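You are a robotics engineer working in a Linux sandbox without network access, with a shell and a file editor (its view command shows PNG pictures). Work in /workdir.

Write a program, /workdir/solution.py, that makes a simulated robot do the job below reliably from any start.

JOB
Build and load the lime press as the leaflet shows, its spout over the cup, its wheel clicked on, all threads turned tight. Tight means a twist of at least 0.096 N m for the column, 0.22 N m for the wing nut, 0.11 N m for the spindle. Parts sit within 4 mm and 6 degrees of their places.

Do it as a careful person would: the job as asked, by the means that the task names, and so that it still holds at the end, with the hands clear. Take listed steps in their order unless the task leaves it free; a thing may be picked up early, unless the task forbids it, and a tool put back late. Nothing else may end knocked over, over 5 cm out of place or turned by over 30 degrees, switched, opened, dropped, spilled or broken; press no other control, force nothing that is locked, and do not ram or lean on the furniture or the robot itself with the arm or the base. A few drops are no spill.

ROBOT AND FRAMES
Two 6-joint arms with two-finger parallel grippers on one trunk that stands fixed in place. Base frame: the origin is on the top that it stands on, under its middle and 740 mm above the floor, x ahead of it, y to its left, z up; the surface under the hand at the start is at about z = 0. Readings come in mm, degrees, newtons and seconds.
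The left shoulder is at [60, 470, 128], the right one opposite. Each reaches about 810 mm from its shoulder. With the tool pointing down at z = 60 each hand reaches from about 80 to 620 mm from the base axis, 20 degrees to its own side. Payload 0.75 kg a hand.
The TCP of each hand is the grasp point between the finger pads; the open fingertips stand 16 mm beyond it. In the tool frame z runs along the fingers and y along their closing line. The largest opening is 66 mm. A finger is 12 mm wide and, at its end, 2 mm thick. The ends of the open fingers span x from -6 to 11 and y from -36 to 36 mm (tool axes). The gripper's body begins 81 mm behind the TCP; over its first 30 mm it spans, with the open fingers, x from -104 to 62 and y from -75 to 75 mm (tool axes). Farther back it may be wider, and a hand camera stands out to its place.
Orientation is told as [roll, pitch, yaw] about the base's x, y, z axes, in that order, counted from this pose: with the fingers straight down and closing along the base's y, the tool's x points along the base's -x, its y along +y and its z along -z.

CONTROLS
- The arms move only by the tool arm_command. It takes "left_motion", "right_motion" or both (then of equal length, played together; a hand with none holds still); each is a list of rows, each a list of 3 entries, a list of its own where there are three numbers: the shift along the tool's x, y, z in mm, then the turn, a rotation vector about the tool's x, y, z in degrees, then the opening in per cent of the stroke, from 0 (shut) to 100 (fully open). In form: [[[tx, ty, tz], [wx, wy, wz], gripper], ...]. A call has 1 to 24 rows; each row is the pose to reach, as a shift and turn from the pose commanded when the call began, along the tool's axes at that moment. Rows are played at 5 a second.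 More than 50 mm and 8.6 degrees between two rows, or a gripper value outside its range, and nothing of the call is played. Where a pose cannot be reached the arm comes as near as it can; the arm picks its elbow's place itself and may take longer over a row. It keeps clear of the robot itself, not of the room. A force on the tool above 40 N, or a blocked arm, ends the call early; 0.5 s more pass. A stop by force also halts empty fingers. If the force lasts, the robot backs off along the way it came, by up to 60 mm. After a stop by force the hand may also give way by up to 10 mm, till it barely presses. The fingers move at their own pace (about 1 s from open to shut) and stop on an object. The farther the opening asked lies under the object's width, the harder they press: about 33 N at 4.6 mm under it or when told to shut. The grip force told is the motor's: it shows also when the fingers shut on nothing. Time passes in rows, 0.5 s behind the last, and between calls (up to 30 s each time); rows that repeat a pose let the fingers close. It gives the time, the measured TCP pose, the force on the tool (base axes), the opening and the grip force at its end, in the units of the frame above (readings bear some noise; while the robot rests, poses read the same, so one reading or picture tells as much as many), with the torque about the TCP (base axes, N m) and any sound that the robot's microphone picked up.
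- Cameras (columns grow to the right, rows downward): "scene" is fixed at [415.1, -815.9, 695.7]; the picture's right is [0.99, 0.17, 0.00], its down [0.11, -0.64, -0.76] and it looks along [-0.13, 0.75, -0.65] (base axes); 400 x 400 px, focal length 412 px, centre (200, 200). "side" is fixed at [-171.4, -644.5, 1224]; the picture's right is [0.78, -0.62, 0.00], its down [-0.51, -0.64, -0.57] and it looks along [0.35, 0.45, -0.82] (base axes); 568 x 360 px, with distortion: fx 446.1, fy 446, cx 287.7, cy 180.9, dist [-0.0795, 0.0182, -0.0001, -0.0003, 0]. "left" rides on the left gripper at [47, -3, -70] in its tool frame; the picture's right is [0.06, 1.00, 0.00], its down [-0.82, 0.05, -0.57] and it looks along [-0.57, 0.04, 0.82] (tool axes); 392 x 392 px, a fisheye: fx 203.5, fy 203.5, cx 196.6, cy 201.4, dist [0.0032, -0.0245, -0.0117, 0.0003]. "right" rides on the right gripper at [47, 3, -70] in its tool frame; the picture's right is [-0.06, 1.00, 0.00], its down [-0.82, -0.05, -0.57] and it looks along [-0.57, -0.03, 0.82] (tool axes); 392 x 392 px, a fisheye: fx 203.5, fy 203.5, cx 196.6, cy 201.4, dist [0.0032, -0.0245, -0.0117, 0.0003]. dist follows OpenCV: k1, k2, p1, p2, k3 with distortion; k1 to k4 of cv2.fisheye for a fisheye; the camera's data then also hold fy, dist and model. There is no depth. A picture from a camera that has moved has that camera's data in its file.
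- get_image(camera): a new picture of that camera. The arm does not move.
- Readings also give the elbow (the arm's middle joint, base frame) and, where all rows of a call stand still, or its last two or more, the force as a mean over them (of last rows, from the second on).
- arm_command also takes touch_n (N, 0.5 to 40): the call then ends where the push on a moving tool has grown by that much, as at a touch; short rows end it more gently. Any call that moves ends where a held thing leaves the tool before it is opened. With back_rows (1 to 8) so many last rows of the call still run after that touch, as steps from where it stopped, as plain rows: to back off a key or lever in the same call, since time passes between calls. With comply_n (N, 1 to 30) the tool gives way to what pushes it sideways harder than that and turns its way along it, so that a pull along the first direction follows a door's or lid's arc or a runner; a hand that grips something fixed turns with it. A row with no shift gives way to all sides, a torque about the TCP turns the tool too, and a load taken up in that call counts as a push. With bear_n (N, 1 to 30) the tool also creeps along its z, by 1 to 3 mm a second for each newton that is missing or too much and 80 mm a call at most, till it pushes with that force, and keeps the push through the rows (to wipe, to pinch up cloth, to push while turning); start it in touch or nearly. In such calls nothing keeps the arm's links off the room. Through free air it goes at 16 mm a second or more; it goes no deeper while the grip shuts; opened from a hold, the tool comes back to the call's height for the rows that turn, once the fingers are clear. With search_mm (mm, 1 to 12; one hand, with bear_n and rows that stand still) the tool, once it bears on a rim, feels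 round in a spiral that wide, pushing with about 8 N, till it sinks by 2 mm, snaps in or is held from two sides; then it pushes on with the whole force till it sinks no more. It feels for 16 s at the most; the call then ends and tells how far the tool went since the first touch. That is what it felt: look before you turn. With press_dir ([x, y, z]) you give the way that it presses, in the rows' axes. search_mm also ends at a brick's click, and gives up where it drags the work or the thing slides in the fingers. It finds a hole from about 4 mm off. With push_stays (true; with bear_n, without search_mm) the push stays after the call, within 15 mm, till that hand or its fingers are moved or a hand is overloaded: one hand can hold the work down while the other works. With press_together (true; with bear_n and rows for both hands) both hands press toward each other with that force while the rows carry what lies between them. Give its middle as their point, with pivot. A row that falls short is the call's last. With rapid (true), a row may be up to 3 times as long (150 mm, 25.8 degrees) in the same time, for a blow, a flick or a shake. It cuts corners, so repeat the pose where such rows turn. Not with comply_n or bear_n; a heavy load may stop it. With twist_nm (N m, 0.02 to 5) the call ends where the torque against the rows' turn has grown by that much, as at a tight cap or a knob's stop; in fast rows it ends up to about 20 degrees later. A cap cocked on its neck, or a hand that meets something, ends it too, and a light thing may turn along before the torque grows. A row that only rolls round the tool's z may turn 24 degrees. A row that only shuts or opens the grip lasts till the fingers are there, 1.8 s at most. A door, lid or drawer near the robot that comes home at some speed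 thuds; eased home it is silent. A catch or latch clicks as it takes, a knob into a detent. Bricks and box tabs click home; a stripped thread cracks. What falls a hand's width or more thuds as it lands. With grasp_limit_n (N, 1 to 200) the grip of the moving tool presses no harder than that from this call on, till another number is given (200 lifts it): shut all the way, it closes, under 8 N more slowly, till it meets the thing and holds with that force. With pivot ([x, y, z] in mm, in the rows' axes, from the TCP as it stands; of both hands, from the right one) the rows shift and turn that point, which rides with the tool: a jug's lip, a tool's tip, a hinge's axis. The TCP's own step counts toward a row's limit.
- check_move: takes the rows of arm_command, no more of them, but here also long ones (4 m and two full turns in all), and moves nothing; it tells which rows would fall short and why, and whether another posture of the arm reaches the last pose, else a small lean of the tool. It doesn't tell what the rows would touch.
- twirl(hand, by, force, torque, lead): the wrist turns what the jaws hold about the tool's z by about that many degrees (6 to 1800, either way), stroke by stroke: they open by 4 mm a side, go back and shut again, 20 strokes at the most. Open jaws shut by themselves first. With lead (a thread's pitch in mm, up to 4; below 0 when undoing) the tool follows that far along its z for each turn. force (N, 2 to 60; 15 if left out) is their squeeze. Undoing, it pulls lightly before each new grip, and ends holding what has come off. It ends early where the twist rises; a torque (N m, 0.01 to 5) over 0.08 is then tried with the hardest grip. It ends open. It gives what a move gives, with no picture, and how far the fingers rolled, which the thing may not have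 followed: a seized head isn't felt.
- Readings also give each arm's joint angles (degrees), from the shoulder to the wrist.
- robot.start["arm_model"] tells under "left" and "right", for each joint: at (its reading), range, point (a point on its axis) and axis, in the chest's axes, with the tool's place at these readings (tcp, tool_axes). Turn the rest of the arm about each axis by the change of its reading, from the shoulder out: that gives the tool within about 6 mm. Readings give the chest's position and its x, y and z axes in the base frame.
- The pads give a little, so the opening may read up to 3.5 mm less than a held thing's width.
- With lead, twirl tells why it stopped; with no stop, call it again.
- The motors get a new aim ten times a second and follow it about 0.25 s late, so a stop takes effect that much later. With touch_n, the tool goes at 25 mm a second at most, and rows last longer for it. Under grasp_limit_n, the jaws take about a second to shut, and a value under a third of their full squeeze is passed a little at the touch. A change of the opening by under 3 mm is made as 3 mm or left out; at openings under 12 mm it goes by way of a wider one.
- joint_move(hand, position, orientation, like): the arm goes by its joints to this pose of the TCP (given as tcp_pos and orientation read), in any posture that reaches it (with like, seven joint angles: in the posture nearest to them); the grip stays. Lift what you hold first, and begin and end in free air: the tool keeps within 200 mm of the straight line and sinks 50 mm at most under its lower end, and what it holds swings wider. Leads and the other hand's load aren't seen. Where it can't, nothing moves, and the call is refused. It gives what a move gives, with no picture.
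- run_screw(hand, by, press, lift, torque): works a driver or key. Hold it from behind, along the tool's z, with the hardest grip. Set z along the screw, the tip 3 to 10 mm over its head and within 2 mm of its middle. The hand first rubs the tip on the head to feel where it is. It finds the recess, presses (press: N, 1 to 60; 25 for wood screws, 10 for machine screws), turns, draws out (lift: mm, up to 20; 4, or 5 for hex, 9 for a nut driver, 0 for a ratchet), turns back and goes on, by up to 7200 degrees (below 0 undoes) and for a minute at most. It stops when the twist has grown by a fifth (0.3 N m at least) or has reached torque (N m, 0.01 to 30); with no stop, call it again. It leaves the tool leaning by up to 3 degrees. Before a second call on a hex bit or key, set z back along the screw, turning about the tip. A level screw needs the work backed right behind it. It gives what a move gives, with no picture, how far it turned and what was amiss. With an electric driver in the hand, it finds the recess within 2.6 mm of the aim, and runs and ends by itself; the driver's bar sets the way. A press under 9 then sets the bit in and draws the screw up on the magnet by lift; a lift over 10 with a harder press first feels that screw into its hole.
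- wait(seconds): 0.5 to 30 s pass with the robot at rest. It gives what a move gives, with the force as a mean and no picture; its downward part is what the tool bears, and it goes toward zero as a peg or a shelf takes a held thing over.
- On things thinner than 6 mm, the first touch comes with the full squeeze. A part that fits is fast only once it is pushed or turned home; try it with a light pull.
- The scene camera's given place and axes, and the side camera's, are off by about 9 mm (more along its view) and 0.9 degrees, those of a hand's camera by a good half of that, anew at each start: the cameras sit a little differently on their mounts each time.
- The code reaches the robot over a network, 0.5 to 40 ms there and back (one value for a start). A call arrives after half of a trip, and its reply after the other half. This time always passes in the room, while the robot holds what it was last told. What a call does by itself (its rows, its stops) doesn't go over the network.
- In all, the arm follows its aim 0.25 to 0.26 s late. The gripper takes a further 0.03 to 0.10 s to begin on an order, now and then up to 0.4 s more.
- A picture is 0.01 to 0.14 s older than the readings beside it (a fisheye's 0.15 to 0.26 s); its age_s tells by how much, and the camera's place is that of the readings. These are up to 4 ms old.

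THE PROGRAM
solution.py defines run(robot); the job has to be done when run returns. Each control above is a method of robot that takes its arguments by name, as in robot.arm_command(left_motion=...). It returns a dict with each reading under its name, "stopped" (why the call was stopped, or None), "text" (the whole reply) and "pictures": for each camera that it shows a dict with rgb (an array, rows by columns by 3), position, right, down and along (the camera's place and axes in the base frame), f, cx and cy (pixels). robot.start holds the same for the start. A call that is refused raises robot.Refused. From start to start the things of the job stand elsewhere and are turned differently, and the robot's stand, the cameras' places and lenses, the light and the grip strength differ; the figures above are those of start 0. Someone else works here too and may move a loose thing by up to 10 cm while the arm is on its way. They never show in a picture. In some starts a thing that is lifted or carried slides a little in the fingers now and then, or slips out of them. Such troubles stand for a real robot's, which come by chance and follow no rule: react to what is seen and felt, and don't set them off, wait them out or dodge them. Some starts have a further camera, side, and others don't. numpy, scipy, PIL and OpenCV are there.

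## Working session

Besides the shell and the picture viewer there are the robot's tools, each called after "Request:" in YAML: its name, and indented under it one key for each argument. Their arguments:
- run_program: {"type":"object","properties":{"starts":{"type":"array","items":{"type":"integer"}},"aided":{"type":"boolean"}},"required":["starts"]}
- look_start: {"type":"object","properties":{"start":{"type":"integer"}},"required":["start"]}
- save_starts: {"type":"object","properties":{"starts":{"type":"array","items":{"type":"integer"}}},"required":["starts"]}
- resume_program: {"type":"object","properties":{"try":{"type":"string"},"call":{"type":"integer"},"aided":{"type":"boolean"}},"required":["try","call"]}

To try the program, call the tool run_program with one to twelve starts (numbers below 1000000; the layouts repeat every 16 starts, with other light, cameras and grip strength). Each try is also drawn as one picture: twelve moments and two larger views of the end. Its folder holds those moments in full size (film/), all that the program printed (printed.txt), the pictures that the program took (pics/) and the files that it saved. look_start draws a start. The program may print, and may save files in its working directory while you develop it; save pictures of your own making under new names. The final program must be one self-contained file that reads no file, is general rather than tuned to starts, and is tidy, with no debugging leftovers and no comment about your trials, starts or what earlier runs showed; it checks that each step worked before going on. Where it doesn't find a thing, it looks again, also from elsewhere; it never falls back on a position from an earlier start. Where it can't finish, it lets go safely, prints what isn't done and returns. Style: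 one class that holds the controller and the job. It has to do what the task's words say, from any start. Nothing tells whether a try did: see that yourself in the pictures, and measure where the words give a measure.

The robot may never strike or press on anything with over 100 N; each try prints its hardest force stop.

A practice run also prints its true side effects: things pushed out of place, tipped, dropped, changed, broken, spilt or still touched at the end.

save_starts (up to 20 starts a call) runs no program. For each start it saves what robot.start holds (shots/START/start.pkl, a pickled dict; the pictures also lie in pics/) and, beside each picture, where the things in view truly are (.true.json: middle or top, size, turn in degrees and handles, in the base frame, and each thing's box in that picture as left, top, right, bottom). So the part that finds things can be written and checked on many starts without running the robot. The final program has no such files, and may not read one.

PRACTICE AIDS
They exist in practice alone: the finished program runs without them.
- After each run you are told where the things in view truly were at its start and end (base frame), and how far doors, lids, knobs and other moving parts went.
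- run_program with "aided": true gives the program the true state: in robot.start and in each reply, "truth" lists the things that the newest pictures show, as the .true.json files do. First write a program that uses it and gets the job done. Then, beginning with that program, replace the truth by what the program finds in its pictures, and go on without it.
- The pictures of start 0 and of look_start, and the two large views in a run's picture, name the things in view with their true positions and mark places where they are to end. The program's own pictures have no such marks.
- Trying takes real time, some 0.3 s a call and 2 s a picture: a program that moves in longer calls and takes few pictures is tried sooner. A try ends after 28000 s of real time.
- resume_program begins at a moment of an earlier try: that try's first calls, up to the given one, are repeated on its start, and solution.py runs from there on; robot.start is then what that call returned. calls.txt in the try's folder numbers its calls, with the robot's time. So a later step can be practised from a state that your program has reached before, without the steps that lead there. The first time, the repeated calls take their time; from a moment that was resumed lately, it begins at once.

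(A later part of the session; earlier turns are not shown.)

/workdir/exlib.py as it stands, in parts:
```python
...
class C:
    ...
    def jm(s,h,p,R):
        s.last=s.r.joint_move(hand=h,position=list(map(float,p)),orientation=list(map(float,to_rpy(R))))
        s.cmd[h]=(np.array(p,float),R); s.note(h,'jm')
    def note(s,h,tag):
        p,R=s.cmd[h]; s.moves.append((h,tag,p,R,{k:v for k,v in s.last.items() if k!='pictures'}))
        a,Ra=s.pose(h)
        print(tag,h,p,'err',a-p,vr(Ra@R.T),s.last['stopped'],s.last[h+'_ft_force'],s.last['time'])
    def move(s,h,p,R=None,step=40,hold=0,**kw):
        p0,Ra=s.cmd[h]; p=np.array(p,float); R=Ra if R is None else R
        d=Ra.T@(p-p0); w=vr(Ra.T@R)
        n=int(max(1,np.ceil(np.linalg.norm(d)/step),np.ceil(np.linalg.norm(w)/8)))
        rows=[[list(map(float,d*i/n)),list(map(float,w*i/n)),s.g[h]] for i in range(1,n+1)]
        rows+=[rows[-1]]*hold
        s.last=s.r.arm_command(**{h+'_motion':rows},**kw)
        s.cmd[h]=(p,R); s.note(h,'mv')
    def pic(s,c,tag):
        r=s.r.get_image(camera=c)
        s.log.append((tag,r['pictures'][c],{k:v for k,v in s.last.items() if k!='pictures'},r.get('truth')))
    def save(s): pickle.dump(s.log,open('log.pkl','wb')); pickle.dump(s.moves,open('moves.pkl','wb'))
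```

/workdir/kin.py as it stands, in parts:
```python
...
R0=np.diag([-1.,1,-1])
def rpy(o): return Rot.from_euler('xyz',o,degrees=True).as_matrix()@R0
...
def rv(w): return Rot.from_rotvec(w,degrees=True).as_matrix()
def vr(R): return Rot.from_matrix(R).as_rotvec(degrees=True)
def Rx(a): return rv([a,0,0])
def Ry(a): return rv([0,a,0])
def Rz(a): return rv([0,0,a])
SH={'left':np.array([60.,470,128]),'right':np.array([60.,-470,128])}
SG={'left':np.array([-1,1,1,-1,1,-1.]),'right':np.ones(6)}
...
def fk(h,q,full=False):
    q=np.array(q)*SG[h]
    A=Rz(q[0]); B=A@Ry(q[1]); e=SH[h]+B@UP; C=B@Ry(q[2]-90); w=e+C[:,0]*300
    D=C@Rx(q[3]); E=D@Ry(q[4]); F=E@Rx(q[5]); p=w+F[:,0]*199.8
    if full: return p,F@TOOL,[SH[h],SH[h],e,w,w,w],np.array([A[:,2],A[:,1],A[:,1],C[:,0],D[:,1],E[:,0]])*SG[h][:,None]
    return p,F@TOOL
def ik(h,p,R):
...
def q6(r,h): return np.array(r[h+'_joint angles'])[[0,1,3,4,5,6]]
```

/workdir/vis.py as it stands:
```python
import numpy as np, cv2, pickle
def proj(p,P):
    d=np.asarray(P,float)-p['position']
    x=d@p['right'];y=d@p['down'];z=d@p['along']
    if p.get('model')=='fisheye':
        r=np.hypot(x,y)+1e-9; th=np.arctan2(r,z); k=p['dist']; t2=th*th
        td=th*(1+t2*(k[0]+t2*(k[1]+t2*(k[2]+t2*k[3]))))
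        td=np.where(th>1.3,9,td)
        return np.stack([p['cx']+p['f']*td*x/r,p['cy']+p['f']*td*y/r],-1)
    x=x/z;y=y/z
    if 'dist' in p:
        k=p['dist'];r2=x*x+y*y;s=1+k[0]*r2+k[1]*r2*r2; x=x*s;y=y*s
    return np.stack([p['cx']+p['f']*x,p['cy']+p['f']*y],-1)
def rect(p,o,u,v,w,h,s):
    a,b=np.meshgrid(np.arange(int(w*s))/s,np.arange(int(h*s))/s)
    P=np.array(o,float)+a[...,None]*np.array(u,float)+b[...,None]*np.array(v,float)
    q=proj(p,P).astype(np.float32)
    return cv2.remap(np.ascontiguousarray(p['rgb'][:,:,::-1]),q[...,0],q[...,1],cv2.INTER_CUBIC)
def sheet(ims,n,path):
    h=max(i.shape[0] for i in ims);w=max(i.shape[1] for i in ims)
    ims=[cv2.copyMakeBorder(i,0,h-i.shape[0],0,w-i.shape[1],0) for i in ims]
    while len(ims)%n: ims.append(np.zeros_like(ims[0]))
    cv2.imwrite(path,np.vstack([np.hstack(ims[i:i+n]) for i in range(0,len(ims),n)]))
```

View /workdir/v/a.png

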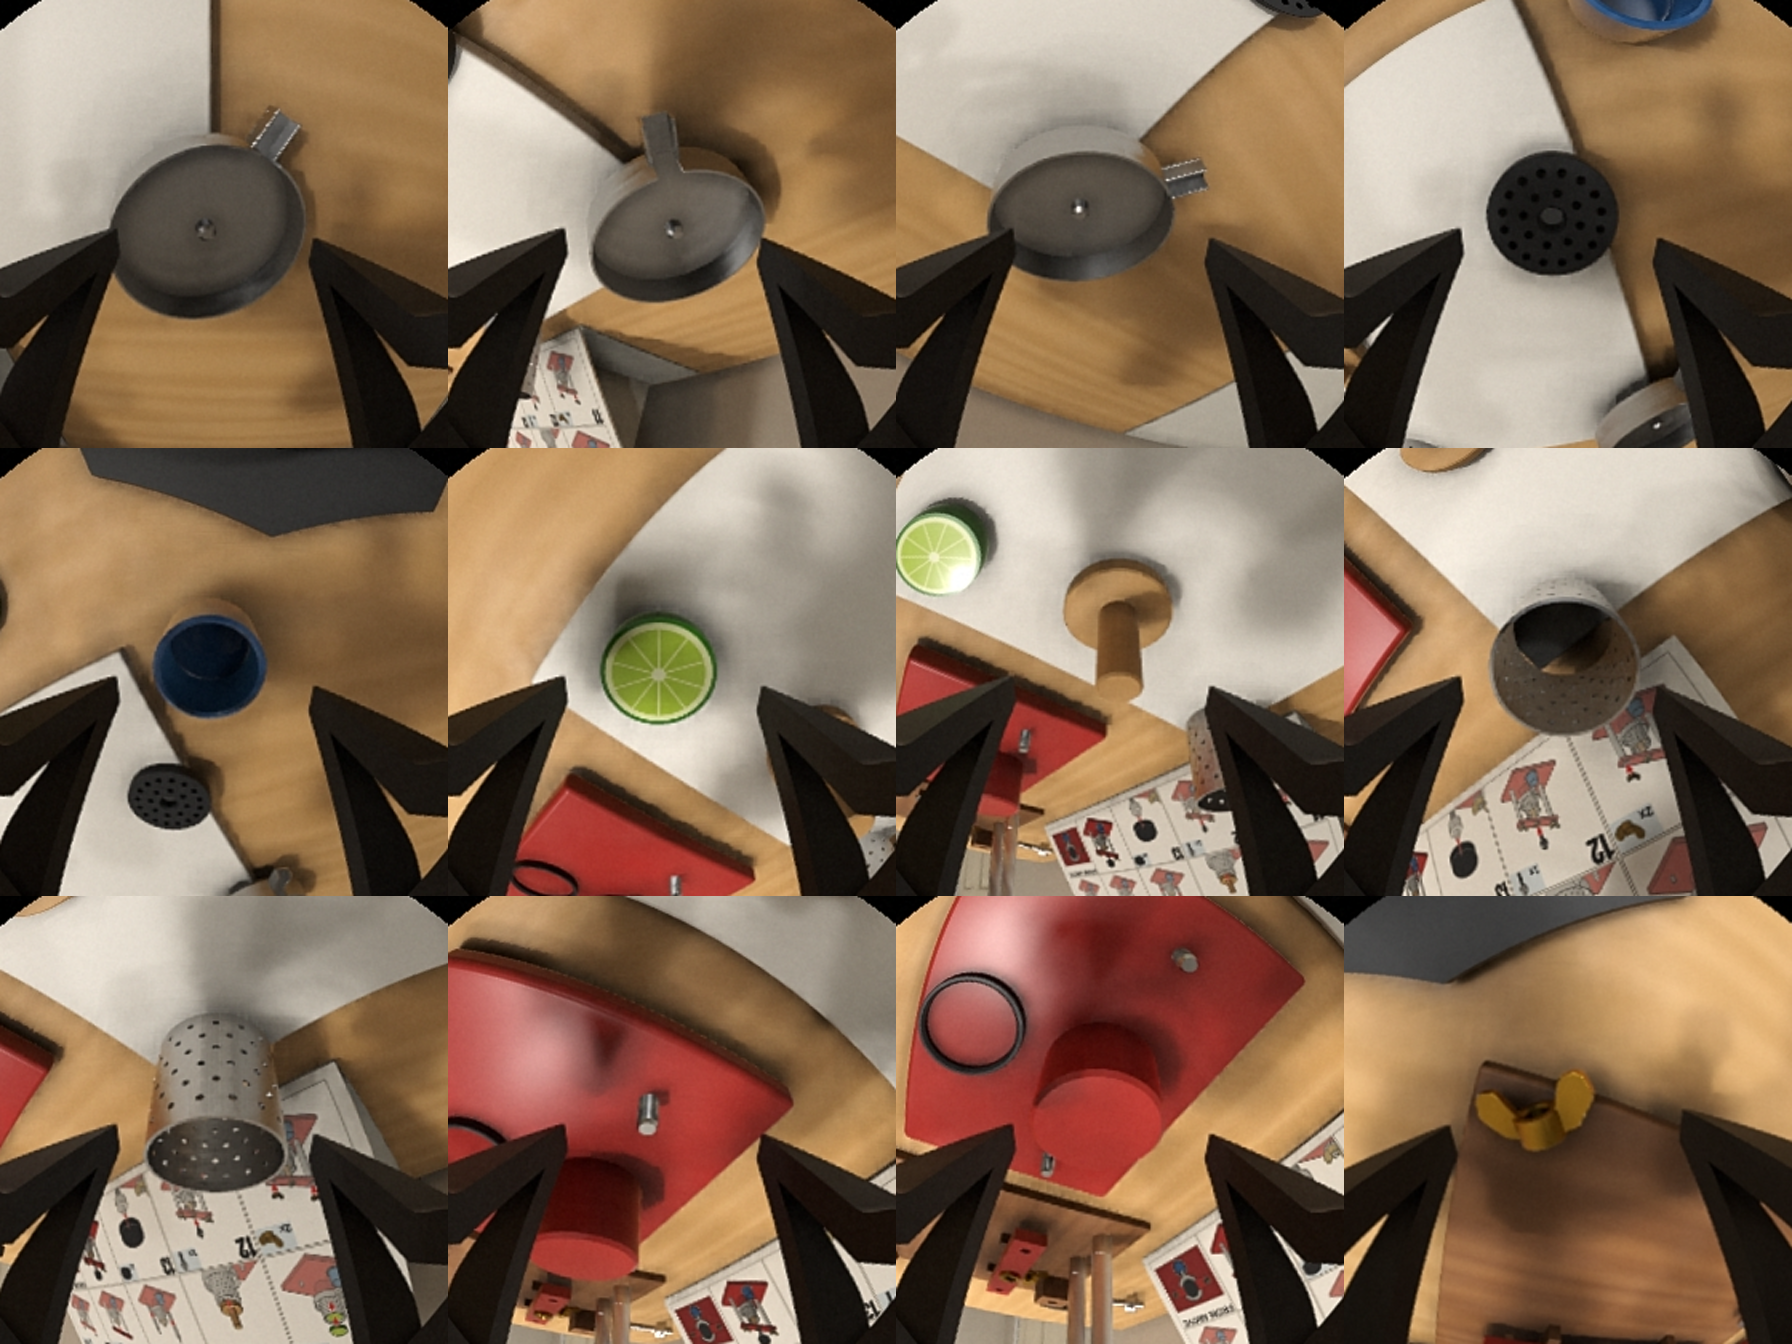

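```bash
cd /workdir; cat > ex.py <<'E'
def run(robot):
    c=C(robot); rng=np.random.default_rng(int(abs(robot.start['left_tcp_pos'][1])*10))
    base=np.array([t for t in robot.start['truth'] if t['name']=='red press base'][0]['centre'])
    park={'left':[250,380,240],'right':[250,-400,240]}
    for h in park: c.jm(h,park[h],rpy([0,0,0]))
    for h,sg in (('left',1),('right',-1)):
        n=0
        while n<16:
            p=np.array([rng.uniform(170,base[0]+40),base[1]+sg*rng.uniform(-30,260),rng.uniform(130,270) if h=='left' else rng.uniform(215,290)])
            az=np.degrees(np.arctan2(*(p-SH[h])[1::-1]))
            R=Rz(az)@Ry(-rng.uniform(-10,35))@Rx(rng.uniform(-15,15))@Rz(rng.uniform(-70,70))@R0
            q=ik(h,p,R)
            if q is None or q[2]<32 or q[4]>120 or q[4]<35: continue
            cam=p+R@[47,0,-70]; al=R@[-.57,0,.82]; d=base-cam
            if d@al/np.linalg.norm(d)<np.cos(np.radians(33)) or d@R@[.82,0,.57]<-0.05*np.linalg.norm(d): continue
            n+=1
            c.move(h,p,R,hold=1); c.pic(h,'cal')
            if n%4==0:
                for k in range(5):
                    p=p+rng.normal(size=3)*rng.choice([1,3,8]); 
                    if ik(h,p,R) is not None: c.move(h,p,R)
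        c.move(h,park[h],rpy([0,0,0]))
    c.save()
E
cat kin.py exlib.py ex.py > solution.py; sed -i "s/^        print(tag,h,p/        if s.last['stopped'] or 'reach' in s.last['text']: print(tag,h,p/" solution.py
```

```text
(no output)
```

Request:
run_program:
  starts: [0,3,7]
  aided: true

```text
start 0: the program ran to its end; ended at 110 s after 108 calls; force stops 0; side effects: none; picture: runs/005_start0/film.png
truly, at the start (base frame, mm): red press base middle [306.0, -30.0, 30.0], turned -90.0 degrees; blue juice cup middle [201.0, 385.0, 18.0], turned -132.0 degrees; juice pan middle [424.0, 347.0, 21.0], turned -123.0 degrees; black drain disc middle [278.0, 328.0, 14.0], turned -166.0 degrees; steel basket middle [445.0, 132.0, 41.0], turned 180.0 degrees; lime slice middle [122.0, 271.0, 6.0], turned -13.0 degrees; lime slice middle [226.0, 148.0, 16.0], turned 130.0 degrees; wooden plunger middle [313.0, 165.0, 38.0], turned -90.0 degrees; red crossbar middle [349.0, -286.0, 31.0], turned -89.0 degrees; washer middle [282.0, -199.0, 22.0], turned -89.0 degrees; washer middle [222.0, -200.0, 22.0], turned -89.0 degrees; column middle [418.0, -201.0, 94.0], turned -89.0 degrees; wing nut middle [387.0, -327.0, 18.0], turned 55.0 degrees; column middle [418.0, -260.0, 94.0], turned -89.0 degrees; wing nut middle [192.0, -387.0, 18.0], turned -53.0 degrees; spindle middle [544.0, -387.0, 12.0], turned -58.0 degrees
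truly, at the end (base frame, mm): red press base middle [306.0, -30.0, 30.0], turned -90.0 degrees; blue juice cup middle [201.0, 385.0, 18.0], turned -132.0 degrees; juice pan middle [424.0, 347.0, 21.0], turned -123.0 degrees; black drain disc middle [278.0, 328.0, 14.0], turned -166.0 degrees; steel basket middle [445.0, 132.0, 41.0], turned 180.0 degrees; lime slice middle [122.0, 271.0, 6.0], turned -13.0 degrees; lime slice middle [226.0, 148.0, 16.0], turned 130.0 degrees; wooden plunger middle [313.0, 165.0, 38.0], turned -90.0 degrees; red crossbar middle [349.0, -286.0, 31.0], turned -89.0 degrees; washer middle [282.0, -199.0, 22.0], turned -89.0 degrees; washer middle [222.0, -200.0, 22.0], turned -89.0 degrees; column middle [418.0, -201.0, 94.0], turned -89.0 degrees; wing nut middle [387.0, -327.0, 18.0], turned 55.0 degrees; column middle [418.0, -260.0, 94.0], turned -89.0 degrees; wing nut middle [192.0, -387.0, 18.0], turned -53.0 degrees; spindle middle [544.0, -387.0, 12.0], turned -58.0 degrees

start 3: the program ran to its end; ended at 103 s after 108 calls; force stops 0; side effects: none; picture: runs/005_start3/film.png
truly, at the start (base frame, mm): red press base middle [356.0, 20.0, 30.0], turned -90.0 degrees; blue juice cup middle [198.0, 298.0, 18.0], turned 52.0 degrees; juice pan middle [505.0, 312.0, 24.0], turned -29.0 degrees; black drain disc middle [363.0, 336.0, 14.0], turned -91.0 degrees; steel basket middle [470.0, 197.0, 41.0], turned -91.0 degrees; lime slice middle [242.0, 483.0, 6.0], turned 4.0 degrees; lime slice middle [290.0, 188.0, 16.0], turned 129.0 degrees; wooden plunger middle [377.0, 204.0, 38.0], turned -91.0 degrees; red crossbar middle [401.0, -235.0, 31.0], turned -90.0 degrees; washer middle [336.0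, -147.0, 22.0], turned -90.0 degrees; washer middle [276.0, -147.0, 22.0], turned -90.0 degrees; column middle [471.0, -150.0, 94.0], turned -90.0 degrees; wing nut middle [336.0, -215.0, 20.0], turned -90.0 degrees; column middle [471.0, -210.0, 94.0], turned -90.0 degrees; wing nut middle [276.0, -215.0, 20.0], turned -90.0 degrees; spindle middle [492.0, -356.0, 19.0], turned -125.0 degrees
truly, at the end (base frame, mm): red press base middle [356.0, 20.0, 30.0], turned -90.0 degrees; blue juice cup middle [198.0, 298.0, 18.0], turned 52.0 degrees; juice pan middle [505.0, 312.0, 24.0], turned -29.0 degrees; black drain disc middle [363.0, 336.0, 14.0], turned -91.0 degrees; steel basket middle [470.0, 197.0, 41.0], turned -91.0 degrees; lime slice middle [242.0, 483.0, 6.0], turned 4.0 degrees; lime slice middle [290.0, 188.0, 16.0], turned 129.0 degrees; wooden plunger middle [377.0, 204.0, 38.0], turned -91.0 degrees; red crossbar middle [401.0, -235.0, 31.0], turned -90.0 degrees; washer middle [336.0, -147.0, 22.0], turned -90.0 degrees; washer middle [276.0, -147.0, 22.0], turned -90.0 degrees; column middle [471.0, -150.0, 94.0], turned -90.0 degrees; wing nut middle [336.0, -215.0, 20.0], turned -90.0 degrees; column middle [471.0, -210.0, 94.0], turned -90.0 degrees; wing nut middle [276.0, -215.0, 20.0], turned -90.0 degrees; spindle middle [492.0, -356.0, 19.0], turned -125.0 degrees

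start 7: the program ran to its end; ended at 110 s after 108 calls; force stops 0; side effects: none; picture: runs/005_start7/film.png
truly, at the start (base frame, mm): red press base middle [356.0, -80.0, 30.0], turned -90.0 degrees; blue juice cup middle [233.0, 335.0, 18.0], turned -98.0 degrees; juice pan middle [512.0, 223.0, 22.0], turned -135.0 degrees; black drain disc middle [346.0, 247.0, 14.0], turned -90.0 degrees; steel basket middle [477.0, 98.0, 41.0], turned 134.0 degrees; lime slice middle [193.0, 197.0, 6.0], turned 86.0 degrees; lime slice middle [276.0, 98.0, 16.0], turned 130.0 degrees; wooden plunger middle [363.0, 115.0, 38.0], turned -90.0 degrees; red crossbar middle [400.0, -361.0, 31.0], turned -86.0 degrees; washer middle [328.0, -278.0, 22.0], turned -86.0 degrees; washer middle [269.0, -282.0, 22.0], turned -86.0 degrees; column middle [463.0, -271.0, 94.0], turned -86.0 degrees; wing nut middle [333.0, -345.0, 20.0], turned -86.0 degrees; column middle [468.0, -331.0, 94.0], turned -86.0 degrees; wing nut middle [272.0, -453.0, 18.0], turned 3.0 degrees; spindle middle [519.0, -378.0, 19.0], turned -21.0 degrees
truly, at the end (base frame, mm): red press base middle [356.0, -80.0, 30.0], turned -90.0 degrees; blue juice cup middle [233.0, 335.0, 18.0], turned -98.0 degrees; juice pan middle [512.0, 223.0, 22.0], turned -135.0 degrees; black drain disc middle [346.0, 247.0, 14.0], turned -90.0 degrees; steel basket middle [477.0, 98.0, 41.0], turned 134.0 degrees; lime slice middle [193.0, 197.0, 6.0], turned 86.0 degrees; lime slice middle [276.0, 98.0, 16.0], turned 130.0 degrees; wooden plunger middle [363.0, 115.0, 38.0], turned -90.0 degrees; red crossbar middle [400.0, -361.0, 31.0], turned -86.0 degrees; washer middle [328.0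, -278.0, 22.0], turned -86.0 degrees; washer middle [269.0, -282.0, 22.0], turned -86.0 degrees; column middle [463.0, -271.0, 94.0], turned -86.0 degrees; wing nut middle [333.0, -345.0, 20.0], turned -86.0 degrees; column middle [468.0, -331.0, 94.0], turned -86.0 degrees; wing nut middle [272.0, -453.0, 18.0], turned 3.0 degrees; spindle middle [519.0, -378.0, 19.0], turned -21.0 degrees
```

```bash
ls -la --time-style=full-iso /workdir/runs/*/log.pkl
```

```text
-rw-r--r-- 1 agent agent  4680285 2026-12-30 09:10:26.829960790 +0000 /workdir/runs/002_start0/log.pkl
-rw-r--r-- 1 agent agent  6486876 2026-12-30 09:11:46.345596726 +0000 /workdir/runs/003_start0/log.pkl
-rw-r--r-- 1 agent agent 11119310 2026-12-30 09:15:45.801606826 +0000 /workdir/runs/004_start0/log.pkl
-rw-r--r-- 1 agent agent 14969713 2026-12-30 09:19:32.813616401 +0000 /workdir/runs/005_start0/log.pkl
-rw-r--r-- 1 agent agent 14969744 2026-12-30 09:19:23.357616002 +0000 /workdir/runs/005_start3/log.pkl
-rw-r--r-- 1 agent agent 14969735 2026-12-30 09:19:33.633616435 +0000 /workdir/runs/005_start7/log.pkl
```

```bash
cd /workdir; python3 - <<'E'
from kin import *
import pickle
np.set_printoptions(precision=2,suppress=True,linewidth=200)
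for s in [0,3,7]:
  M=pickle.load(open(f'runs/005_start{s}/moves.pkl','rb'))
  for h in ['left','right']:
    rows=[];prev=None;small=[]
    for hh,tag,p,R,d in M:
        if hh!=h: continue
        qc=ik(h,p,R); qm=ik(h,d[h+'_tcp_pos'],rpy(d[h+'_orientation']))
        if prev is not None:
            dv=np.linalg.norm(p-prev[0])
            pp=p+(prev[0]-p)*0.1; RR=R@rv(vr(R.T@prev[1])*0.1)
            dq=qc-ik(h,pp,RR)
            P,Rt,pts,ax=fk(h,qm,True)
            g=lambda j,x: ax[j]@np.cross(x-pts[j],[0,0,-1])/300
            e,w=pts[2],pts[3]; cm=P-Rt[:,2]*110-Rt[:,0]*10
            feats=[[0,0,0],[g(1,e),g(1,w),g(1,cm)],[0,g(2,w),g(2,cm)],[0,0,g(3,cm)],[0,0,g(4,cm)],[0,0,g(5,cm)]]
            rows.append((dv,dq*10,qc-qm,np.array(feats),qm-prev[2],qc-prev[3]))
        prev=(p,R,qm,qc)
    print(s,h)
    for j in range(6):
        rr=[r for r in rows if abs(r[1][j])>1.5 and abs(r[4][j])>.3]
        A=np.array([[np.sign(r[1][j]),1,*r[3][j]] for r in rr]); b=np.array([r[2][j] for r in rr])
        x=np.linalg.solve(A.T@A+np.diag([0,.3,.02,.02,.02]),A.T@b)
        print('  j',j,len(rr),x,'res',np.std(A@x-b).round(2))
    if s==3 and h=='left':
        for r in rows[2:22]: print('   ',round(r[0]),'dqc',r[5],'dqm',r[4],'e',r[2])
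E
```

```text
0 left
  j 0 20 [ 0.28 -0.05  0.    0.    0.  ] res 0.12
  j 1 19 [ 0.59  0.02 -0.67  1.21 -1.61] res 0.25
  j 2 23 [ 0.43 -0.06  0.   -0.58  0.13] res 0.2
  j 3 16 [ 0.19  0.01  0.    0.   -0.8 ] res 0.14
  j 4 21 [ 0.16 -0.09  0.    0.   -0.89] res 0.17
  j 5 21 [ 0.34 -0.05  0.    0.   -0.39] res 0.14
0 right
  j 0 16 [0.24 0.   0.   0.   0.  ] res 0.13
  j 1 21 [ 0.45  0.04  0.22 -0.56 -0.16] res 0.2
  j 2 21 [ 0.54  0.02  0.    0.53 -1.08] res 0.19
  j 3 17 [ 0.16  0.01  0.    0.   -1.07] res 0.13
  j 4 22 [ 0.19 -0.04  0.    0.   -0.6 ] res 0.16
  j 5 19 [0.31 0.01 0.   0.   0.06] res 0.21
3 left
  j 0 14 [ 0.25 -0.11  0.    0.    0.  ] res 0.1
  j 1 14 [ 0.51  0.04 -0.15  0.26 -0.86] res 0.38
  j 2 23 [ 0.61  0.07  0.    0.45 -1.01] res 0.26
  j 3 14 [ 0.23  0.07  0.    0.   -1.03] res 0.1
  j 4 19 [ 0.16 -0.04  0.    0.   -0.72] res 0.19
  j 5 15 [ 0.36 -0.12  0.    0.   -0.23] res 0.13
    140 dqc [ 22.35   5.88 -22.16 -14.8   25.2    8.29] dqm [ 21.96   6.52 -22.63 -14.52  25.42   8.26] e [-0.05 -0.36 -1.01 -0.06 -0.12  0.12]
    69 dqc [  7.66   0.76  12.56 -13.36  -6.97 -45.39] dqm [  7.33   1.11  11.62 -13.15  -7.   -44.88] e [ 0.28 -0.7  -0.07 -0.27 -0.1  -0.39]
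    7 dqc [-0.33  0.7  -2.04  0.01  1.22 -0.65] dqm [-0.02  0.43 -1.07 -0.04  1.01 -0.68] e [-0.03 -0.43 -1.04 -0.22  0.11 -0.36]
    10 dqc [-0.13 -1.58  3.22 -0.06 -1.62  0.28] dqm [ 0.02 -0.13  2.08 -0.02 -1.31 -0.06] e [-0.18 -1.88  0.09 -0.26 -0.2  -0.02]
    6 dqc [ 0.21 -1.02  0.68  0.03  0.38  0.11] dqm [-0.01 -1.12  0.65  0.03  0.19  0.04] e [ 0.04 -1.78  0.13 -0.27 -0.01  0.05]
    6 dqc [-0.21 -1.1   0.87 -0.01  0.18 -0.26] dqm [ 0.02 -1.15  1.08  0.    0.07 -0.  ] e [-0.19 -1.73 -0.09 -0.28  0.09 -0.21]
    2 dqc [ 0.12 -0.23  0.54  0.   -0.27  0.19] dqm [-0.01 -0.21  0.5  -0.02 -0.09  0.01] e [-0.06 -1.75 -0.05 -0.27 -0.09 -0.03]
    63 dqc [-17.8    1.41  -8.19  26.56  -1.21   0.45] dqm [-17.54  -0.02  -6.98  25.81  -1.36   0.18] e [-0.32 -0.32 -1.25  0.49  0.05  0.24]
    137 dqc [ -8.77  24.93 -43.8   -1.12  15.91  -7.6 ] dqm [ -8.85  25.48 -44.48  -0.78  15.97  -6.76] e [-0.25 -0.87 -0.57  0.14 -0.01 -0.61]
    197 dqc [ 11.48 -51.63  77.77 -16.88 -39.63  38.83] dqm [ 11.03 -51.05  76.96 -16.73 -39.26  37.83] e [ 0.2  -1.45  0.23 -0.01 -0.37  0.4 ]
    147 dqc [ -8.03  36.83 -50.14  14.28  26.37 -80.26] dqm [ -7.47  35.62 -48.52  13.98  25.84 -79.25] e [-0.37 -0.25 -1.39  0.29  0.16 -0.6 ]
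    4 dqc [-0.53  0.07 -0.05  0.07  0.06 -0.53] dqm [-0.59  0.04 -0.05  0.08 -0.03 -0.69] e [-0.31 -0.21 -1.4   0.27  0.25 -0.45]
    16 dqc [ 0.6   3.79 -6.58 -0.1   2.67  1.01] dqm [ 0.14  3.68 -6.34 -0.1   2.55  0.43] e [ 0.15 -0.1  -1.64  0.26  0.37  0.13]
    2 dqc [ 0.03  0.56 -0.98 -0.01  0.41  0.1 ] dqm [-0.01  0.79 -1.4   0.07  0.53  0.07] e [ 0.2  -0.34 -1.22  0.18  0.25  0.16]
    1 dqc [ 0.06  0.1   0.01 -0.01 -0.12  0.04] dqm [ 0.02  0.22 -0.25 -0.02  0.18  0.03] e [ 0.23 -0.45 -0.95  0.19 -0.04  0.16]
    8 dqc [-0.14 -0.7  -0.17  0.01  0.89 -0.01] dqm [-0.    0.01 -0.    0.03  0.5   0.  ] e [ 0.09 -1.16 -1.12  0.18  0.35  0.15]
    87 dqc [ 16.66  -7.7   23.75 -24.27 -20.94  57.1 ] dqm [ 16.62  -7.28  22.41 -23.79 -20.36  56.81] e [ 0.14 -1.59  0.22 -0.31 -0.23  0.44]
    173 dqc [ -8.95 -23.68   7.18  12.03  15.61  61.51] dqm [ -8.37 -24.09   7.63  11.43  15.38  61.85] e [-0.44 -1.17 -0.23  0.3  -0.01  0.1 ]
    51 dqc [   4.51    3.02    1.98   -6.4   -13.18 -109.7 ] dqm [   3.93    2.31    2.07   -6.24  -13.27 -109.13] e [ 0.14 -0.47 -0.32  0.14  0.08 -0.47]
    112 dqc [-12.86   2.14  18.85  27.6  -17.7   21.84] dqm [-12.41   1.99  18.64  27.28 -17.45  21.15] e [-0.31 -0.32 -0.11  0.46 -0.18  0.23]
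3 right
  j 0 18 [0.31 0.03 0.   0.   0.  ] res 0.19
  j 1 19 [ 0.64  0.12 -0.21  0.51 -1.14] res 0.22
  j 2 22 [ 0.55 -0.16  0.   -0.36 -0.02] res 0.34
  j 3 15 [ 0.23  0.06  0.    0.   -1.18] res 0.19
  j 4 19 [ 0.23 -0.03  0.    0.   -0.61] res 0.29
  j 5 19 [ 0.29 -0.09  0.    0.    0.08] res 0.19
7 left
  j 0 16 [0.21 0.09 0.   0.   0.  ] res 0.17
  j 1 18 [ 0.78  0.35 -0.69  1.76 -2.29] res 0.34
  j 2 22 [ 0.48 -0.37  0.   -2.38  1.84] res 0.5
  j 3 15 [ 0.22  0.04  0.    0.   -0.18] res 0.16
  j 4 19 [ 0.2   0.05  0.    0.   -0.82] res 0.3
  j 5 17 [0.4  0.09 0.   0.   0.28] res 0.22
7 right
  j 0 21 [0.32 0.   0.   0.   0.  ] res 0.3
  j 1 24 [ 0.41  0.09 -0.51  0.5  -1.  ] res 0.26
  j 2 20 [ 0.49 -0.03  0.   -0.4  -0.27] res 0.34
  j 3 18 [ 0.16 -0.02  0.    0.   -1.27] res 0.22
  j 4 20 [ 0.15  0.01  0.    0.   -0.82] res 0.19
  j 5 21 [ 0.28  0.01  0.    0.   -0.69] res 0.39
```

```bash
cd /workdir
python3 - <<'E'
from vis import *
L=pickle.load(open('runs/005_start3/log.pkl','rb'))
L4=pickle.load(open('runs/004_start0/log.pkl','rb'))
ims=[]
for l in [L4[10],L[1],L[18]]:
    p=l[1]
    r=p['rgb'].astype(float); 
    red=(r[...,0]-r[...,1])/(r.sum(-1)+30)
    c=proj(p,[306,-30,20] if l is L4[10] else [356,20,20]).astype(int); x=np.clip(c[0]-130,0,132); y=np.clip(c[1]-100,0,192)
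    ims.append(cv2.resize(p['rgb'][y:y+200,x:x+260,::-1],None,fx=2.4,fy=2.4,interpolation=cv2.INTER_CUBIC))
sheet(ims,3,'v/a.png')
E
```

```text
(no output)
```

View /workdir/v/a.png

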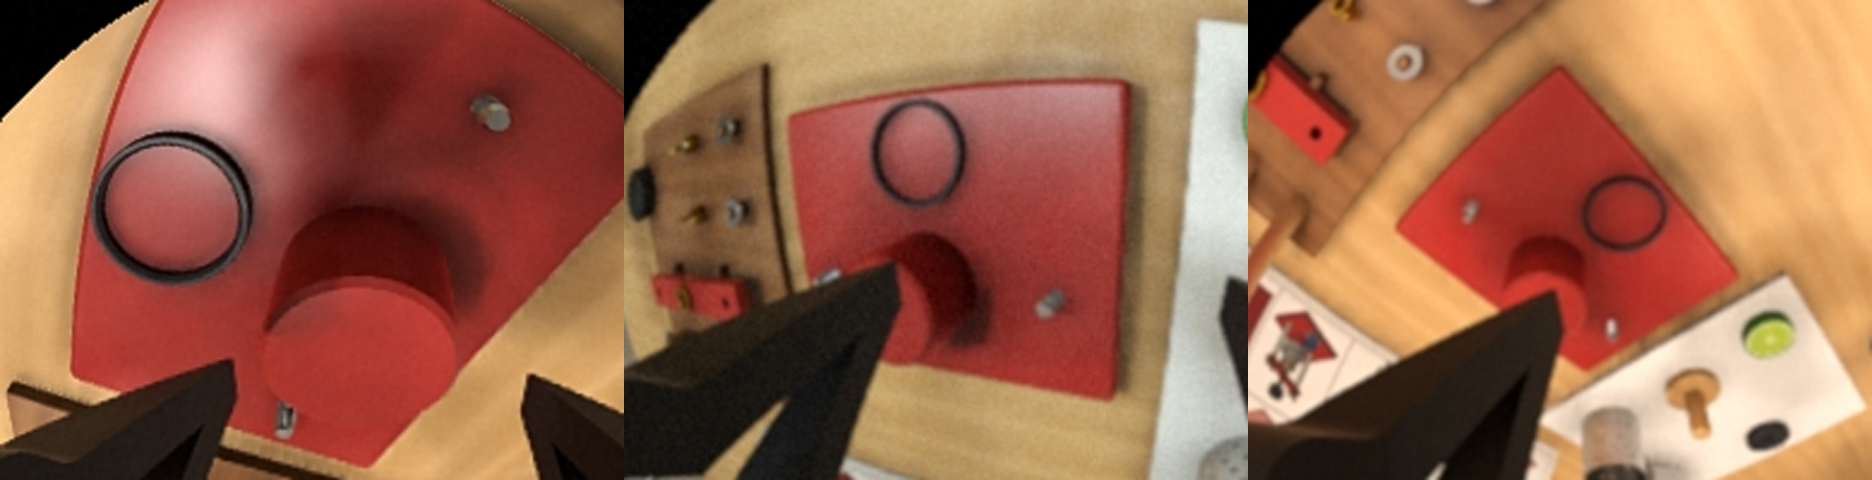

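```bash
cd /workdir; cat > fit0.py <<'E'
from kin import *
from vis import *
from scipy.optimize import least_squares
from scipy import ndimage as ni
def cam_of(p): return np.array(p['position'],float),np.array([p['right'],p['down'],p['along']]).T
def with_cam(p,c,R): return dict(p,position=c,right=R[:,0],down=R[:,1],along=R[:,2])
def shift(p,x,about):
    c,R=cam_of(p); D=rv(x[3:6]); return with_cam(p,about+D@(c-about)+x[:3],D@R)
def fmask(p):
    g=p['rgb'].max(-1); m=(cv2.GaussianBlur(g,(0,0),1.2)<62).astype(np.uint8)
    m=cv2.morphologyEx(m,cv2.MORPH_OPEN,np.ones((5,5),np.uint8))
    n,l=cv2.connectedComponents(m); m=np.isin(l,[l[0,0],l[-1,0],l[0,-1],l[-1,-1]])&(m>0)
    return cv2.dilate(m.astype(np.uint8),np.ones((9,9),np.uint8))
def samp(img,uv): return cv2.remap(img,uv[...,0].astype(np.float32),uv[...,1].astype(np.float32),cv2.INTER_LINEAR,borderMode=cv2.BORDER_REPLICATE)
def hits(p,img,mask,P,N,reach,signed=True):
    uv=proj(p,P); T=np.cross(N,P-p['position']); T/=np.linalg.norm(T,axis=1,keepdims=True)
    t=proj(p,P+T*.2)-uv; t/=np.linalg.norm(t,axis=1,keepdims=True)+1e-9; n=t[:,::-1]*[1,-1]
    n*=np.sign(((proj(p,P+N*.2)-uv)*n).sum(1))[:,None]
    s=np.arange(-reach-1,reach+1.01,.5); G=uv[:,None]+s[None,:,None]*n[:,None]
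    pr=sum(samp(img,G+k*t[:,None]) for k in(-1,0,1))/3
    g=pr[:,:-2]-pr[:,2:]
    if not signed: g=np.linalg.norm(g,axis=-1)
    s=s[1:-1]; i=np.argmax((g*np.exp(-.5*(s/reach)**2))[:,1:-1],1)+1; a=np.arange(len(P))
    l,m,r=g[a,i-1],g[a,i],g[a,i+1]; off=s[i]+.25*np.clip((r-l)/(2*m-l-r+1e-6),-2,2)
    h=uv+n*off[:,None]
    ok=(samp(mask,h[:,None])[:,0]==0)&(samp(mask,uv[:,None])[:,0]==0)&(m>0)&(np.abs(h-196).max(1)<192)
    return h,n,m*ok
def base_model(g,c,o):
    # g: ztop,zbot,inset_top,inset_bot,ringx,ringr_out,ringz,ringr_in,pedx,pedr
    P=[];N=[];K=[]
    for ax,hw,hl in((0,77.5,100),(1,100,77.5)):
        for sg in(-1,1):
            out=sg*(c[ax]-o[ax])>hw; t=np.linspace(-hl+6,hl-6,40); q=np.zeros((40,3)); q[:,1-ax]=t
            q[:,ax]=sg*(hw-(g[3] if out else g[2])); q[:,2]=g[1] if out else g[0]
            nn=np.zeros((40,3)); nn[:,ax]=sg
            if out: nn[:,2]=-1
            else: nn[:,2]=1
            P.append(q+o);N.append(nn);K+=[0]*40
    a=np.linspace(0,2*np.pi,40,endpoint=False); e=np.stack([np.cos(a),np.sin(a),0*a],1)
    ctr=o+[g[4],0,0]
    for r,sg in((g[5],-1),(g[7],1)):
        q=ctr+e*r; facing=((c-q)*e).sum(1)*-sg>0
        q[:,2]=np.where(facing,g[0],g[6]); nn=e*sg; nn[:,2]=np.where(facing,1,-1); P.append(q);N.append(nn);K+=[1]*40
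    return np.vstack(P),np.vstack(N),np.array(K)
def redness(p):
    r=p['rgb'].astype(np.float32); return (r[...,0]-2*r[...,1]+r[...,2])/(r[...,0]+80)*100
def fit_base(p0,o,g,x=None,reaches=(22,14,8,5,3,2.5)):
    img=cv2.GaussianBlur(redness(p0),(0,0),.7); mask=fmask(p0); x=np.zeros(6) if x is None else x
    for reach in reaches:
        p=shift(p0,x,p0['position']); c=p['position']; P,N,K=base_model(g,c,o); h,n,w=hits(p,img,mask,P,N,reach)
        w=np.clip(w/6,0,1)*(w>2)*((K==0)|(reach<9))
        f=lambda x: np.r_[w*((proj(shift(p0,x,p0['position']),P)-h)*n).sum(1),x[:3]/15,x[3:]/4]
        r=least_squares(f,x,loss='cauchy',f_scale=max(.4,reach/6)); x=r.x
    res=f(x)[:-6][w>0]
    return x,(c,h,n,w),np.median(np.abs(res)),(w>0).sum()
E
cat > t1.py <<'E'
from fit0 import *
np.set_printoptions(precision=2,suppress=True,linewidth=200)
g=np.array([15,0.5,1,1,-46,26.5,20,23.5,28,30.])
D=[]
for s,o in((0,[306,-30,0]),(3,[356,20,0]),(7,[356,-80,0])):
    for l in pickle.load(open(f'runs/005_start{s}/log.pkl','rb')): D.append((s,np.array(o,float),l))
X=[None]*len(D)
for it in range(3):
    H=[]
    for i,(s,o,l) in enumerate(D):
        X[i],h,med,n=fit_base(l[1],o,g,X[i],*([(8,5,3,2.5)] if it else [])); H.append((h,med,n))
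    good=[i for i in range(len(D)) if H[i][1]<.5 and H[i][2]>110]
    # alternate: Schur via projection
    A=[];B=[]
    for i in good:
        (c,h,n,w),_,_=H[i]; s,o,l=D[i]
        f=lambda x,g: w*((proj(shift(l[1],x,l[1]['position']),base_model(g,c,o)[0])-h)*n).sum(1)
        r=f(X[i],g); ww=1/np.sqrt(1+(r/.4)**2)
        Jx=np.array([f(X[i]+e*.01,g)-r for e in np.eye(6)]).T*100*ww[:,None]; Jg=np.array([f(X[i],g+e*.01)-r for e in np.eye(10)]).T*100*ww[:,None]
        Q=np.linalg.qr(Jx)[0]; A.append(Jg-Q@(Q.T@Jg)); B.append(r*ww-Q@(Q.T@(r*ww)))
    A=np.vstack(A+[np.diag([.1,30,.1,10,.1,.1,.1,.1,1,1])]);B=np.r_[np.concatenate(B),np.zeros(10)]
    g=g-np.linalg.lstsq(A,B,rcond=None)[0]; print(len(good),g,np.median([h[1] for h in H]))
pickle.dump((g,[(s,o,l[1],l[2],X[i],H[i][1],H[i][2]) for i,(s,o,l) in enumerate(D)]),open('cal1.pkl','wb'))
for i,(s,o,l) in enumerate(D):
    if s==3:
        h='left' if i%32<16 else 'right'; q=q6(l[2],h); az=q[0]*SG[h][0]
        print(h[0],Rz(-az)@X[i][:3],Rz(-az)@X[i][3:],round(H[i][1],2),H[i][2],np.round(q))
E
time python3 t1.py
```

```text
96 [ 13.76   0.5    1.58   1.08 -45.51  26.61  19.12  23.64  28.    30.  ] 0.16533303014613812
96 [ 12.76   0.5    1.96   1.19 -45.2   26.62  18.39  23.69  28.    30.  ] 0.16053361646119388
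96 [ 11.95   0.5    2.26   1.31 -44.98  26.59  17.77  23.69  28.    30.  ] 0.15495407005508985
l [-11.36   8.41  -0.74] [-3.15  2.55  2.98] 0.2 185 [ 57. -36. 136. -11.  55.  45.]
l [-3.13 15.37 -4.54] [-3.9   1.47  2.  ] 0.24 211 [46.  9. 96. 14. 65. 35.]
l [-8.93  7.31 -7.95] [-1.87  1.66  1.47] 0.24 231 [68. 16. 74. -1. 90. 44.]
l [-7.06 10.01 -6.93] [-2.19  1.64  2.82] 0.28 208 [ 75.  17.  85. -14.  84.  -1.]
l [-6.59 15.03 -7.56] [-3.52  0.77  1.45] 0.16 213 [58. 14. 81. 12. 82. -2.]
l [ 0.27 13.66 -3.61] [-2.75  1.9   0.33] 0.16 184 [49. 40. 37. 11. 98. -9.]
l [-7.69  9.86 -2.61] [-2.94  2.15  2.73] 0.18 183 [ 60. -11. 114.  -6.  59.  29.]
l [-1.84 13.65 -7.38] [-4.05  1.04  1.54] 0.14 205 [ 52.  24.  65.   8.  84. -50.]
l [-7.51 12.61 -7.41] [-2.47  1.27  2.92] 0.29 223 [ 69.  22.  80. -16.  68.   7.]
l [-8.99  6.69 -5.06] [-2.68  2.19  1.41] 0.14 227 [60. -2. 87. -4. 83. 68.]
l [ -7.8   12.93 -11.27] [-3.75  0.61  1.92] 0.15 227 [ 64.   0.  89. -10.  70. -41.]
l [-1.06 14.08 -4.21] [-3.74  1.49  2.26] 0.26 213 [ 52.   2. 108.  17.  53. -19.]
l [ 0.29 10.03 -7.32] [-3.81  0.96  2.52] 0.22 236 [ 44.  -2. 113.  18.  42. -54.]
l [-5.   11.05 -3.77] [-2.71  1.58  2.38] 0.18 202 [57.  7. 96.  2. 71. 12.]
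l [-6.02  8.51 -5.7 ] [-2.42  2.01  1.91] 0.19 161 [72.  6. 89.  3. 76. 11.]
l [-3.2  13.79 -3.95] [-2.33  2.17  0.67] 0.16 167 [ 72.  36.  41.  -1. 114.  -1.]
r [-8.1  -5.72 -4.5 ] [0.39 0.61 0.25] 0.15 226 [ 56. -18. 104.   7.  70.   6.]
r [-0.   -5.11 -3.69] [ 0.46  1.04 -0.42] 0.15 217 [ 67. -10. 108. -19.  60. -43.]
r [-6.1  -4.82 -8.53] [-0.1   0.29  0.36] 0.1 225 [64.  9. 78.  6. 78.  5.]
r [-10.59  -7.33  -9.07] [ 0.97 -0.07  0.55] 0.11 187 [48. 17. 68.  5. 96. 41.]
r [ 0.57 -6.05  1.43] [0.99 1.34 0.27] 0.18 170 [ 60. -17.  99.   0.  90. -34.]
r [-3.66 -8.22 -8.94] [1.34 0.05 0.71] 0.08 126 [ 53.  26.  49. -14. 103. -28.]
r [-4.52 -6.02 -5.37] [0.39 0.86 0.4 ] 0.12 183 [69. 14. 75.  4. 90.  4.]
r [  2.65 -11.01  -6.91] [ 1.07  0.43 -0.05] 0.13 228 [ 47.  -7. 107.  16.  52. -44.]
r [-6.18 -4.71 -6.1 ] [0.2  0.95 0.08] 0.13 221 [73. 10. 82. -9. 81.  9.]
r [ -5.4   -7.77 -10.1 ] [ 0.91 -0.23  0.29] 0.11 144 [ 55.  18.  61. -12.  88. -26.]
r [ 7.93 -9.7  -7.83] [1.78 0.53 0.55] 0.12 166 [ 40. -12. 100.   6.  78. -67.]
r [-1.03 -2.79 -4.35] [ 0.14  1.34 -0.23] 0.16 227 [ 78.  -6. 102. -15.  66. -33.]
r [ 4.68 -8.65 -8.27] [1.76 0.5  0.41] 0.1 184 [ 43.   8.  82.   6.  78. -65.]
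r [-0.11 -7.39 -7.93] [1.24 0.4  0.26] 0.09 146 [ 51.   8.  81.  -6.  63. -49.]
r [-10.49  -2.22  -9.04] [-0.46  0.07  0.86] 0.13 220 [ 60.  37.  36.   7. 107.  41.]
r [ -7.1  -10.89 -10.97] [ 1.4  -0.07  0.13] 0.11 138 [48.  8. 75. -8. 87.  6.]
real	0m8.145s
user	0m8.467s
sys	0m0.268s
```

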